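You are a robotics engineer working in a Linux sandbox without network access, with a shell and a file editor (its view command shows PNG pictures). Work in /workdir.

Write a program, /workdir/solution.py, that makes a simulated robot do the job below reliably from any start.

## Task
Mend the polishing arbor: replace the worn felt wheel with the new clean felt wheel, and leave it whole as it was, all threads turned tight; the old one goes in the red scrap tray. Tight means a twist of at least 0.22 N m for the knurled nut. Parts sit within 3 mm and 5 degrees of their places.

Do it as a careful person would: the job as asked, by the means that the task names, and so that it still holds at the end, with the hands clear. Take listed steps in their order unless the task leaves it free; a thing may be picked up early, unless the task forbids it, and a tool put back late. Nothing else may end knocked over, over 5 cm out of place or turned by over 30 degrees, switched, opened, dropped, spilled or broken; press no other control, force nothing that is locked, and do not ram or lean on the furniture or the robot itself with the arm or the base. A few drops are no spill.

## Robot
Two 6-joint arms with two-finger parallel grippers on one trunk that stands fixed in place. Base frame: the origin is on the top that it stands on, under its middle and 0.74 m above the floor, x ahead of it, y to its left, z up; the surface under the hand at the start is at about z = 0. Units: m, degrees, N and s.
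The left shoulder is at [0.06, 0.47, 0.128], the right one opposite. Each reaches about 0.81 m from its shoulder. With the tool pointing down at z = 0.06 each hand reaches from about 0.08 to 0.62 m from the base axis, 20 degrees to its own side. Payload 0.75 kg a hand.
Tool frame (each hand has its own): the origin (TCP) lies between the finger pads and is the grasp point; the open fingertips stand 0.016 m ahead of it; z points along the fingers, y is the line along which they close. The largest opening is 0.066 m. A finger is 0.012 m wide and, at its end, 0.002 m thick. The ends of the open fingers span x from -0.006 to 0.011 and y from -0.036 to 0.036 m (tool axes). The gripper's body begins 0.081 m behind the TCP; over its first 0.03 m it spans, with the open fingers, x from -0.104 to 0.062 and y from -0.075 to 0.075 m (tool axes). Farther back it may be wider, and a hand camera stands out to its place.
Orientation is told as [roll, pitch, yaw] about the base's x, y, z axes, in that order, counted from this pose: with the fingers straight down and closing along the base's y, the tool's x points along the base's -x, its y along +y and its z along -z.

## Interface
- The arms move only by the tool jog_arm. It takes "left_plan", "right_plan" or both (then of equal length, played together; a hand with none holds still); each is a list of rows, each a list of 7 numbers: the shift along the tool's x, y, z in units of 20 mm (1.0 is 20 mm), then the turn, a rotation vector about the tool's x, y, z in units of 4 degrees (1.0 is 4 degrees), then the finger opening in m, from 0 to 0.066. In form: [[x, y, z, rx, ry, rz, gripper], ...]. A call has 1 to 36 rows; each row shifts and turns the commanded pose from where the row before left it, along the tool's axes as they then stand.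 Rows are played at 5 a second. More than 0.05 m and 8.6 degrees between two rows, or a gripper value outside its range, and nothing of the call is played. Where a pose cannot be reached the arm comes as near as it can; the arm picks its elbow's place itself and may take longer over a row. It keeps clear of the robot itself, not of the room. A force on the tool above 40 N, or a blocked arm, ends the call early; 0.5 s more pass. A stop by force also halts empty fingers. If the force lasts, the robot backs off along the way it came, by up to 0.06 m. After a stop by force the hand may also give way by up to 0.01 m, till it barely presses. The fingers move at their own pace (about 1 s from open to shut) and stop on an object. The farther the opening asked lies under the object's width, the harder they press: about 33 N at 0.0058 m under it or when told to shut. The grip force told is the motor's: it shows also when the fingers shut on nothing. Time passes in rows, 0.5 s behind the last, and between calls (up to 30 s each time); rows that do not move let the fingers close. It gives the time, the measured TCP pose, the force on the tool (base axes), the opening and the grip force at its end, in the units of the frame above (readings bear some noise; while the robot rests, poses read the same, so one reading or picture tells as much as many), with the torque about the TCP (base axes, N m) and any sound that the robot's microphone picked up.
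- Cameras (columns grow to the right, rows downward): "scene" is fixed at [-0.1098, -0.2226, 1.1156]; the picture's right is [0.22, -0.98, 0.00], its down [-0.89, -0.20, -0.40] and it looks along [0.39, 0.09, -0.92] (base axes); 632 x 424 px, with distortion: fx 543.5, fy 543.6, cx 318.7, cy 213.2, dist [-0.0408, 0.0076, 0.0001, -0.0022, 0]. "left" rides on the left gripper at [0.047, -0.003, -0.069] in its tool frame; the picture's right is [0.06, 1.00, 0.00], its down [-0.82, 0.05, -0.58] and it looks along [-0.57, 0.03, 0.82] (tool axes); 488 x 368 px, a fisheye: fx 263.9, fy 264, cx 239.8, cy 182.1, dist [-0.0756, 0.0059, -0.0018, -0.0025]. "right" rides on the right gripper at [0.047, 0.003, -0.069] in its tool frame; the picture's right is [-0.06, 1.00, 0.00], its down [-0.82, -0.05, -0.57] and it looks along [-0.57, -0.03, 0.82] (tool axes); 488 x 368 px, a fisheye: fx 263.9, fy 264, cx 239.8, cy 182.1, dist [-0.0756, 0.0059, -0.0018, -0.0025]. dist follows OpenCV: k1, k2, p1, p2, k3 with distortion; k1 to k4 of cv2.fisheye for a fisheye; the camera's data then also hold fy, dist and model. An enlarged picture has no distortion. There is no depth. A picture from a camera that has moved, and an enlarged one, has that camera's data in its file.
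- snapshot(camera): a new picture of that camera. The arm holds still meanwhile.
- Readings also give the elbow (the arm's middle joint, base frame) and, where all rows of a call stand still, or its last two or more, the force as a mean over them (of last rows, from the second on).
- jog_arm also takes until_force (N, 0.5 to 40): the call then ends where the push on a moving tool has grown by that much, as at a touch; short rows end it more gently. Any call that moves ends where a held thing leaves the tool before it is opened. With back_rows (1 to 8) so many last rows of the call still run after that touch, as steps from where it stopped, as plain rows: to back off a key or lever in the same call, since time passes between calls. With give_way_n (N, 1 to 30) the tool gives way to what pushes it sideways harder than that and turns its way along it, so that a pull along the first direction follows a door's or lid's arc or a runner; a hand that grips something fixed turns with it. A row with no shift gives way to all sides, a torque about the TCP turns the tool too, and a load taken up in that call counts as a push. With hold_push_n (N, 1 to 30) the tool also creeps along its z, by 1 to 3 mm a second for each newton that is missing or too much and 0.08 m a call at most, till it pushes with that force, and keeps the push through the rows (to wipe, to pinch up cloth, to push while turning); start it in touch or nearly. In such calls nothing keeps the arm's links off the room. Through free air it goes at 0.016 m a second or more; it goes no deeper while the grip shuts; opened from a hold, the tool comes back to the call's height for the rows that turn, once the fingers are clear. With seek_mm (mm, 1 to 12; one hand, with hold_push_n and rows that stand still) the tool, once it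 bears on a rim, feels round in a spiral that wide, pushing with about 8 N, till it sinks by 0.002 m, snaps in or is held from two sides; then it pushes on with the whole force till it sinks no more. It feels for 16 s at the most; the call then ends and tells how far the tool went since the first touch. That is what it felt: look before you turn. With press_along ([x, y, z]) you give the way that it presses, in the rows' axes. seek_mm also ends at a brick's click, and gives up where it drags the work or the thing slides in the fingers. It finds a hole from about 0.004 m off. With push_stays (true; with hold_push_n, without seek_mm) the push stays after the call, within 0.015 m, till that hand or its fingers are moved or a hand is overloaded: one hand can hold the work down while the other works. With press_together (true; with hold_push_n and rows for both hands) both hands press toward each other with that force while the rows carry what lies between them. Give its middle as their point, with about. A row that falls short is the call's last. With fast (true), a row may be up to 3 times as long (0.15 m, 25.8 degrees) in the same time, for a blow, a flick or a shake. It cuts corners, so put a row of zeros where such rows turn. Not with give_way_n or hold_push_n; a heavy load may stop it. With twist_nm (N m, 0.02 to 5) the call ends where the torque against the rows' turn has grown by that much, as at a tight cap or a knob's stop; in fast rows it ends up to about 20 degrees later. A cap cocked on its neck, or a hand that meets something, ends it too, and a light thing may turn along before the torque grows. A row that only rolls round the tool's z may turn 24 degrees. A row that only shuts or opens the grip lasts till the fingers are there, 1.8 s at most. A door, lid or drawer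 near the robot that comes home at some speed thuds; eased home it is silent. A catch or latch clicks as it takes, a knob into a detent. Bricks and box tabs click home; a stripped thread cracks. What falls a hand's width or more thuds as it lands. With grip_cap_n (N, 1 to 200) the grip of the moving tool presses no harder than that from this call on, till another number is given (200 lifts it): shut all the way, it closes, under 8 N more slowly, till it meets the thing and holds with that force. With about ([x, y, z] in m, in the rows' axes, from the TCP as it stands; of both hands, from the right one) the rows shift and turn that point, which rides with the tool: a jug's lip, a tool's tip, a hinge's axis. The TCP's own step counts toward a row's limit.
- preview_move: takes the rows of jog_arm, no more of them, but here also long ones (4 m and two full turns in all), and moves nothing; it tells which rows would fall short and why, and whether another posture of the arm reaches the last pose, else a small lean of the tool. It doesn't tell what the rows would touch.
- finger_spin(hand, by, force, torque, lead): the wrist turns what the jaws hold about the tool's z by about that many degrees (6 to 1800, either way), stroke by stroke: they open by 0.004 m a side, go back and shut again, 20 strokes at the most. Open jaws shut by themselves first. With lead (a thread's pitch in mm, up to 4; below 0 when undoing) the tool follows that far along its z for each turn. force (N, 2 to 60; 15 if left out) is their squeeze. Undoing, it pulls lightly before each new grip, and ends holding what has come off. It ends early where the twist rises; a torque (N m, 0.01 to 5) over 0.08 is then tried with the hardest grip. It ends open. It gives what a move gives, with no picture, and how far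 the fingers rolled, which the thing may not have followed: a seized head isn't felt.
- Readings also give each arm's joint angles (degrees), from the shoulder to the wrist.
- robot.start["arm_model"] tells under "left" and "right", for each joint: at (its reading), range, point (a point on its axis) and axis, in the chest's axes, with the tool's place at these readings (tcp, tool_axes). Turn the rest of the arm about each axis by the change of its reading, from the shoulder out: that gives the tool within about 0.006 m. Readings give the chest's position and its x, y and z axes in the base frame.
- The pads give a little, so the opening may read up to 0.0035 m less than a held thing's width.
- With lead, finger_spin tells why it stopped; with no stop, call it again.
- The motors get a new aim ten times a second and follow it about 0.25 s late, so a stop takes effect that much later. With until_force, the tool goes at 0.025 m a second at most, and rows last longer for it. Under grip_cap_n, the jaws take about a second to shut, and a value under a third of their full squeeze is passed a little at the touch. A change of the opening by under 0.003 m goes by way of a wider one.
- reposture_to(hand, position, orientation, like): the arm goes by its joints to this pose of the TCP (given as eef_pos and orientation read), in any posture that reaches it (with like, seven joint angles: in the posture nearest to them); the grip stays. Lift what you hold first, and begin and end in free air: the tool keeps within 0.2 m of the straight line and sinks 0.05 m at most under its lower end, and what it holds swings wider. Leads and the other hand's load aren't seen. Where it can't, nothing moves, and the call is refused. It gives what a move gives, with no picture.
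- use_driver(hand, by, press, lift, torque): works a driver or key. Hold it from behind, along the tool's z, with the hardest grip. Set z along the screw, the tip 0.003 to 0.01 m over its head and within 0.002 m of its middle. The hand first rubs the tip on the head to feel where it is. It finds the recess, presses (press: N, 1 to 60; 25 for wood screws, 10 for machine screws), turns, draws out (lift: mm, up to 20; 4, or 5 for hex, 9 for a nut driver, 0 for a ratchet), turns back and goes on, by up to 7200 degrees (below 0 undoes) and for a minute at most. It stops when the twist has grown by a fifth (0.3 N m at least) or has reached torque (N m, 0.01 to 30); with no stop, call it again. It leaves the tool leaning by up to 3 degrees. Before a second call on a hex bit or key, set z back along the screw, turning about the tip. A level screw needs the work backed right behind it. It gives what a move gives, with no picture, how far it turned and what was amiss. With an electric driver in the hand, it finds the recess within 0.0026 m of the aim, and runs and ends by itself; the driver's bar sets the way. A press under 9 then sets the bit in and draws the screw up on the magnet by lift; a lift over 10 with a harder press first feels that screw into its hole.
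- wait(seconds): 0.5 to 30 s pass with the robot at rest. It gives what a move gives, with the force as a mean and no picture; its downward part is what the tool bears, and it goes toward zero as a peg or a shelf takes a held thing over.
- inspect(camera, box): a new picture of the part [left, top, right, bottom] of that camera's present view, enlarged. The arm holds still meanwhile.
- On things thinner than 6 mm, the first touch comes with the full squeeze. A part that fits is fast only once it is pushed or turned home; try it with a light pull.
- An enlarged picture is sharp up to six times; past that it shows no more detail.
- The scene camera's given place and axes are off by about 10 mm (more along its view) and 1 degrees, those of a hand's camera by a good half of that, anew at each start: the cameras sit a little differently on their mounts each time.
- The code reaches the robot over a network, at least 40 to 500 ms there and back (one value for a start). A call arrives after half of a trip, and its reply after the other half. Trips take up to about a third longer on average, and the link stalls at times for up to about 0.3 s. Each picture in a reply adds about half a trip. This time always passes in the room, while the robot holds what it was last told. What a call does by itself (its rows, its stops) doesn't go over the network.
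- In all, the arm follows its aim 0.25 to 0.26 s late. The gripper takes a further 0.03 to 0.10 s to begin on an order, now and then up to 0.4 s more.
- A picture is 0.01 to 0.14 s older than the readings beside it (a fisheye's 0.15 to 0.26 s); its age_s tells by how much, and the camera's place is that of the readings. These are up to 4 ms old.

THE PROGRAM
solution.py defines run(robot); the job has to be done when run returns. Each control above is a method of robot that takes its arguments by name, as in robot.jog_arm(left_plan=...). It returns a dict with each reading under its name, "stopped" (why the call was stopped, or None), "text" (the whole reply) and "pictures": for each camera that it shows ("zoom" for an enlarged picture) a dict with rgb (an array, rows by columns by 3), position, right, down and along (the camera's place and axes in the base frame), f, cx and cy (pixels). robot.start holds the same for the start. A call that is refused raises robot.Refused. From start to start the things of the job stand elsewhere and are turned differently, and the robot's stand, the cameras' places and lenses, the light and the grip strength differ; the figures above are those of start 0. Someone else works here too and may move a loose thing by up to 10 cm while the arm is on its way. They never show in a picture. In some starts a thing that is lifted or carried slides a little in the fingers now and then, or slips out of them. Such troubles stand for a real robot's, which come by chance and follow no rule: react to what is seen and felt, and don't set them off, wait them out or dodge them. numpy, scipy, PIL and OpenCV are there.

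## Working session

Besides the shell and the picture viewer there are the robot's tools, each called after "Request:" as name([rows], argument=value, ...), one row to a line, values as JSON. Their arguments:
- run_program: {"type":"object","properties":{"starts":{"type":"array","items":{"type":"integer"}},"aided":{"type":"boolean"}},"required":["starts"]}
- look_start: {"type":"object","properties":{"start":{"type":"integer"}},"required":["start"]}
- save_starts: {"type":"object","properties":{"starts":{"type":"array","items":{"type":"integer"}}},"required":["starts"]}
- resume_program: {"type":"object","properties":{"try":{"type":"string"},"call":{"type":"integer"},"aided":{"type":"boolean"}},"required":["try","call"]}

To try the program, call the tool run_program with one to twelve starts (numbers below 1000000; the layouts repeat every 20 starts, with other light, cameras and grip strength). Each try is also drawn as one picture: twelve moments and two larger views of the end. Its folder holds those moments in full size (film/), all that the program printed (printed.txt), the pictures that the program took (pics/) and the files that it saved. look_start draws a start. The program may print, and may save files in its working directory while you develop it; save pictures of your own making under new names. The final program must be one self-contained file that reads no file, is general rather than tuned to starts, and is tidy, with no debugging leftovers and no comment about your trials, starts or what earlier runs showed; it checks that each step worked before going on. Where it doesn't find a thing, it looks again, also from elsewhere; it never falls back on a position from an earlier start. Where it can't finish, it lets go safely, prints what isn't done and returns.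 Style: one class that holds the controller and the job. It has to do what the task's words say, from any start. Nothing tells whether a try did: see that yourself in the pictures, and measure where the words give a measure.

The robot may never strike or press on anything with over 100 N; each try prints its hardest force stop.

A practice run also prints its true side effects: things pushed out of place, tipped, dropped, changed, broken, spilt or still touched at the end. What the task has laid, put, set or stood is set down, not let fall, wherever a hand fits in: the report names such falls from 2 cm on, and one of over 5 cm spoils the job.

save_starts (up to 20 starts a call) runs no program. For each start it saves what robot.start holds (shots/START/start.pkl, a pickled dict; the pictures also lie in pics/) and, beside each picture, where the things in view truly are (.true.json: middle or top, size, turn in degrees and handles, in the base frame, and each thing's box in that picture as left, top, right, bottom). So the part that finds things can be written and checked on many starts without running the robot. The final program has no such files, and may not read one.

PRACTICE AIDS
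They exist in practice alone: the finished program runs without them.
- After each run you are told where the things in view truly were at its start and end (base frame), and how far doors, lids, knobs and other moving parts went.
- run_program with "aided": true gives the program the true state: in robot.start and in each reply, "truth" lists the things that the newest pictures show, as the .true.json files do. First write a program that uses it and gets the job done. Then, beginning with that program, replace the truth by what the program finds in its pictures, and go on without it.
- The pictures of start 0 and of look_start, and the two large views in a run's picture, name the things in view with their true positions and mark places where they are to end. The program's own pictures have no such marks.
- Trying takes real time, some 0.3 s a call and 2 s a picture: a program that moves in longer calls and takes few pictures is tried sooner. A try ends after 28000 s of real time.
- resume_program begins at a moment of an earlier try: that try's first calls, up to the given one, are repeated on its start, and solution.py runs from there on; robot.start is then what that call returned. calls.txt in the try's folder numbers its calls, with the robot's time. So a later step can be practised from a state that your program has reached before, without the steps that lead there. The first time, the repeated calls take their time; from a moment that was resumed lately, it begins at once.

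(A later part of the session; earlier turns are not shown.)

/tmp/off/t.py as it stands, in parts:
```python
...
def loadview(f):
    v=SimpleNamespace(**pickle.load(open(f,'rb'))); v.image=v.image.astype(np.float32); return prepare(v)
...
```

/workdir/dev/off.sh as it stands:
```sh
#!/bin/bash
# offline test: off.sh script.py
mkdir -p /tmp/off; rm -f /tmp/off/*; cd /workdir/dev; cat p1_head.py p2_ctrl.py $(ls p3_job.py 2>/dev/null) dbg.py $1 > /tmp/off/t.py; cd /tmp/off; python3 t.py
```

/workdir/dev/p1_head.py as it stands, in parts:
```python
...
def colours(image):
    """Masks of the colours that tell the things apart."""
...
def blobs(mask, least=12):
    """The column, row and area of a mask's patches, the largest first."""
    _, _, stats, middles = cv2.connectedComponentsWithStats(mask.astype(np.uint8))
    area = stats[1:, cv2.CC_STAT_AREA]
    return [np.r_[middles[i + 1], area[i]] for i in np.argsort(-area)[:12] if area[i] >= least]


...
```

```bash
cd /workdir; for s in 0 4 6 7; do echo == $s; grep -B4 -A2 -m1 "stopped" runs/018_start$s/log.txt | cut -c1-330; done; grep -h "LOWER\|PULL\|HOLD" runs/018_start[0467]/log.txt | cut -c1-220
```

```text
== 0
#79 125s jog_ar l 6  [298.8 318.5  88.9] [2.0, 0.1, -38.1] F [0.0, -0.6, 3.5] M -0.02 g 0.0401 29.7 
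   fit v81 0.76 hole:47 face:153/0.91 knurl:0/1.00 moved mm   1.2  -0.8  -0.1 deg   0.6  -0.1  -1.1
HOLD nut mm  -1.4  -0.1   0.1 deg  -0.5   0.2   1.1 pos [-1.5  0.1 20.6]
#82 127s jog_ar l 3  [299.1 320.1  34.9] [1.9, 0.3, -38.2] F [0.6, -1.5, 1.6] M 0.07 g 0.0401 29.7 
#92 136s jog_ar l 1  [301.6 319.2  15.8] [1.9, -0.4, -38.9] F [0.4, 0.0, 3.5] M -0.04 g 0.0401 28.8 stopped in row 1 (left hand): the force on the tool passed its limit at 47 N (the readings are from after the stop); the commanded pose is now the measured one
LOWER nut 14.4/2 10.8/3 7.0/2 3.8/2 1.1/5 0.7/13 -0.3/20 -2.1/24 -2.1/36 -2.2/4
#94 139s jog_ar l 3  [307.8 329.4  16.3] [2.3, -0.3, -38.7] F [0.0, 7.6, 7.2] M -0.12 g 0.0649 0.0 
== 4
#73 147s jog_ar l 6  [122.4 200.3  92.6] [2.0, 0.3, -75.8] F [-0.6, -0.5, 2.8] M 0.03 g 0.0411 32.6 
   fit v75 0.83 hole:49 face:176/0.89 knurl:0/1.00 moved mm   1.0  -0.4  -2.5 deg   0.1  -0.6  -0.2
HOLD nut mm  -0.6   0.8   2.5 deg  -0.6  -0.0   0.2 pos [-0.2  0.2 23.2]
#76 150s jog_ar l 3  [121.7 200.2  39.8] [1.6, 0.8, -76.1] F [-0.6, -2.1, 2.8] M 0.0 g 0.0411 32.2 
#88 164s jog_ar l 1  [120.9 197.9  15.3] [1.2, 0.1, -76.6] F [-0.1, 2.4, -0.5] M -0.07 g 0.041 32.4 stopped in row 1 (left hand): the force on the tool passed its limit at 52 N (the readings are from after the stop); the commanded pose is now the measured one
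LOWER nut 12.8/4 10.2/3 7.2/4 5.3/3 1.1/2 -1.2/2 -2.5/15 -3.0/22 -5.0/22 -7.4/23 -8.4/34 -8.4/-0
#90 168s jog_ar l 3  [118.9 197.   15.9] [0.7, 0.1, -76.5] F [-0.2, -0.4, 1.2] M 0.07 g 0.0661 0.2 
== 6
#85 132s jog_ar r 6  [  79.7 -199.1   88. ] [-1.8, -1.0, 89.8] F [0.4, 0.6, 2.8] M 0.01 g 0.0402 32.9 
   fit v87 0.81 hole:50 face:162/0.90 knurl:0/1.00 moved mm   0.1  -0.3   0.7 deg  -0.5  -0.1  -0.1
HOLD nut mm   0.3  -0.1  -0.7 deg   0.2   0.4   0.1 pos [ 0.3 -0.1 19.6]
#88 134s jog_ar r 3  [  79.5 -199.2   32.6] [-1.7, -1.4, 90.0] F [0.3, 2.1, 3.7] M -0.06 g 0.0402 32.9 
#97 142s jog_ar r 1  [  81.3 -199.    14.7] [-1.5, -1.9, 90.0] F [-0.4, -0.2, 3.5] M 0.1 g 0.0399 32.9 stopped in row 1 (right hand): the force on the tool passed its limit at 44 N (the readings are from after the stop); the commanded pose is now the measured one
LOWER nut 13.4/3 10.6/3 8.0/3 5.0/3 2.0/3 1.1/14 0.7/23 -1.4/28 -1.4/4
#99 145s jog_ar r 3  [  81.4 -199.3   14.7] [-1.1, -1.9, 90.1] F [0.4, 4.3, -0.6] M -0.01 g 0.066 0.1 
== 7
#72 123s jog_ar l 6  [121.9 159.   90.8] [2.7, 1.1, -81.5] F [-0.5, -1.7, 3.6] M 0.02 g 0.041 32.9 
   fit v74 0.72 hole:36 face:155/0.90 knurl:0/1.00 moved mm   0.4  -0.2  -0.5 deg  -0.0  -0.1  -0.1
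HOLD nut mm  -0.2   0.4   0.5 deg  -0.1  -0.1   0.1 pos [ 0.4  0.2 20.7]
#75 125s jog_ar l 3  [120.6 158.4  37.1] [2.3, 1.2, -81.6] F [0.2, -1.7, 2.1] M -0.01 g 0.041 32.5 
#86 134s jog_ar l 1  [120.4 157.5  16.9] [2.2, 0.3, -82.1] F [0.2, 1.3, 0.3] M -0.05 g 0.041 33.0 stopped in row 1 (left hand): the force on the tool passed its limit at 48 N (the readings are from after the stop); the commanded pose is now the measured one
LOWER nut 14.4/3 11.0/3 7.5/3 5.0/3 1.8/2 -0.0/10 -0.2/19 -1.3/21 -3.1/22 -3.6/31 -3.6/0
#88 137s jog_ar l 3  [119.7 156.4  16.6] [1.9, 0.0, -82.0] F [1.3, -3.3, -0.4] M 0.03 g 0.0661 0.0 
PULL False 1.9 F -22
PULL True 5.6 F -6
HOLD nut mm  -1.4  -0.1   0.1 deg  -0.5   0.2   1.1 pos [-1.5  0.1 20.6]
LOWER nut 14.4/2 10.8/3 7.0/2 3.8/2 1.1/5 0.7/13 -0.3/20 -2.1/24 -2.1/36 -2.2/4
HOLD worn wheel mm  -0.0  -0.4  -0.5 deg   0.1  -0.5   0.1 pos [23.2 -0.  44.1]
HOLD worn wheel mm   0.0  -0.0   0.0 deg   0.2  -0.1   0.3 pos [23.2 -0.1 44.2]
LOWER worn wheel 11.3/-2 9.1/-1 3.0/1 2.1/-1 0.8/-0 0.6/5 -0.1/6
PULL False 0.2 F -16
PULL True 7.7 F -6
HOLD nut mm  -0.6   0.8   2.5 deg  -0.6  -0.0   0.2 pos [-0.2  0.2 23.2]
LOWER nut 12.8/4 10.2/3 7.2/4 5.3/3 1.1/2 -1.2/2 -2.5/15 -3.0/22 -5.0/22 -7.4/23 -8.4/34 -8.4/-0
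HOLD worn wheel mm  -0.2  -0.1   0.1 deg   0.0  -0.2   0.4 pos [12.5  0.  48.6]
HOLD worn wheel mm  -0.1   0.0  -0.1 deg  -0.0  -0.1   0.1 pos [12.5  0.1 48.5]
LOWER worn wheel 12.8/3 9.6/3 7.2/2 4.4/3 1.4/3 -1.2/4 -2.2/9 -2.4/14
HOLD clean wheel mm   0.3   0.1  -0.1 deg   0.0   0.1  -0.2 pos [ 7.4 -0.  48.8]
HOLD clean wheel mm   0.0   0.0   0.0 deg  -0.0  -0.0   0.2 pos [ 7.4  0.  48.8]
LOWER clean wheel 56.9/2 53.1/3 50.5/2 47.2/2 44.5/2 42.6/3 40.9/9 37.0/2 33.8/2 31.5/3 27.7/2 26.1/3 22.6/3 20.1/4 18.1/5 16.1/8 13.9/12 11.4/10 9.0/8 7.1/9 1.7/6 -0.3/13 -0.7/16 -0.8/19
HOLD nut mm  -0.3   0.0   0.4 deg   0.1  -0.0  -0.0 pos [ 0.9  0.1 20.3]
PULL False 3.3 F -22
PULL True 8.5 F -7
HOLD nut mm   0.3  -0.1  -0.7 deg   0.2   0.4   0.1 pos [ 0.3 -0.1 19.6]
LOWER nut 13.4/3 10.6/3 8.0/3 5.0/3 2.0/3 1.1/14 0.7/23 -1.4/28 -1.4/4
HOLD worn wheel mm  -0.7   0.2  -0.8 deg   0.1  -0.3   0.5 pos [-0.8 -0.1 48.1]
HOLD worn wheel mm   0.0   0.1  -0.0 deg  -0.0   0.0  -0.1 pos [-0.8 -0.1 48. ]
LOWER worn wheel 13.1/2 10.6/2 7.1/1 4.4/3 2.4/9 2.0/14 1.9/23
HOLD clean wheel mm  -0.1   0.2  -0.7 deg   0.1   0.0   0.3 pos [ 9.7 -0.1 47.3]
HOLD clean wheel mm   0.0  -0.0   0.0 deg  -0.0   0.0  -0.2 pos [ 9.8 -0.1 47.3]
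LOWER clean wheel 58.5/3 56.6/2 51.7/2 49.0/-2 49.0/2 43.9/2 43.8/-0 40.2/2 33.3/2 30.2/2 29.0/4 26.8/3 23.7/2 21.9/2 18.9/3 16.2/2 13.5/3 11.2/4 8.1/4 5.7/3 3.2/3 0.4/6 0.3/10 0.3/10
HOLD nut mm  -0.4  -0.0  -1.2 deg  -0.3  -0.2  -0.9 pos [ 0.6  0.  18.8]
PULL False 1.7 F -23
PULL True 5.9 F -6
HOLD nut mm  -0.2   0.4   0.5 deg  -0.1  -0.1   0.1 pos [ 0.4  0.2 20.7]
LOWER nut 14.4/3 11.0/3 7.5/3 5.0/3 1.8/2 -0.0/10 -0.2/19 -1.3/21 -3.1/22 -3.6/31 -3.6/0
HOLD worn wheel mm  -0.1   0.0  -0.5 deg  -0.2  -0.2  -0.3 pos [18.3  0.1 46.4]
HOLD worn wheel mm  -0.0  -0.0  -0.1 deg   0.1  -0.1   0.1 pos [18.2  0.  46.4]
LOWER worn wheel 13.8/2 10.6/2 8.2/3 4.8/3 1.7/3 1.2/8 0.8/13
```

```bash
cd /workdir; cat > dev/t21.py <<'E'
import glob,re
for d in sorted(glob.glob('/workdir/runs/018_start*')):
    out=[]
    for f in sorted(glob.glob(d+'/v*.pkl')):
        v=loadview(f)
        b=blobs(v.colours['blue']&~v.hidden,150)
        if not b: continue
        m=v.colours['blue'].astype(np.uint8); r=int(np.sqrt(b[0][2]/np.pi))
        ring=np.zeros(m.shape,np.uint8); cv2.circle(ring,(int(b[0][0]),int(b[0][1])),int(r*1.9),1,-1)
        sel=(ring>0)&v.colours['grey']&~v.hidden&~v.colours['blue']
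        if sel.sum()>200 and v.n>85: out.append('%d%s:%d/%d/%d'%(v.n,v.name[0],*np.percentile(v.image[...,2][sel],[20,50,80])))
    print(d[-6:],' '.join(out[:22]))
E
dev/off.sh t21.py
```

```text
start0 99l:49/61/66 101l:41/58/65 102l:40/56/63 104l:22/36/49 109l:27/44/57 112l:22/36/53 113l:25/42/59 125l:43/61/68 134l:112/145/154 135l:120/147/156 136l:115/148/157 139s:49/51/54 140s:130/150/156 143l:112/144/153 144l:118/146/155 145l:114/147/156 148s:49/51/54 149s:130/150/156 152l:112/144/153 153l:118/146/155 154l:116/149/158 157s:49/51/55
start1 
start2 102r:46/54/57 104r:44/52/55 105r:44/52/55 107r:38/47/51 113r:38/44/48 116r:43/48/53 117r:49/56/60 129r:53/60/64 139l:150/163/169 141l:145/168/176 143l:117/143/160 151l:122/143/153 154l:85/127/150 189l:120/163/177 210r:45/128/149 211r:42/120/136 214s:47/50/53 216l:41/45/49 225r:79/138/150 226r:130/152/161 228s:47/50/53 229s:47/50/53
start3 
start4 96r:50/58/61 98r:46/53/58 99r:46/53/59 101r:39/49/56 107r:37/44/49 110r:46/53/60 111r:60/69/78 124r:67/75/79 134l:140/160/167 136l:125/152/161 138l:103/135/148 147l:116/134/145 150l:97/120/137 187l:115/153/167 207l:37/116/148 208l:35/112/135 211s:51/54/57 213l:42/49/52 216r:46/50/54 219l:110/130/140 220l:102/138/149 223r:49/52/55
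start5 
start6 104r:44/53/57 106r:41/50/54 107r:41/51/54 109r:32/45/49 118r:40/46/50 121r:42/48/52 122r:45/52/56 134r:50/57/61 144l:145/158/163 146l:131/145/151 148l:78/97/119 149l:76/96/120 152s:49/53/57 153s:130/155/163 156l:150/166/172 158l:148/162/169 160l:121/148/159 166l:128/147/157 169l:95/130/148 201l:113/157/170 222r:34/125/149 223r:34/119/139
start7 94r:45/53/57 96r:41/53/60 97r:42/53/60 99r:28/41/59 107r:33/45/113 111r:41/56/93 112r:53/73/118 124r:58/70/75 128l:99/103/105 130l:101/104/108 134l:108/148/159 135l:118/155/166 136l:111/152/163 138l:81/152/165 140l:68/84/164 144l:77/96/179 145s:50/54/58 146l:74/92/173 147r:51/57/62
```

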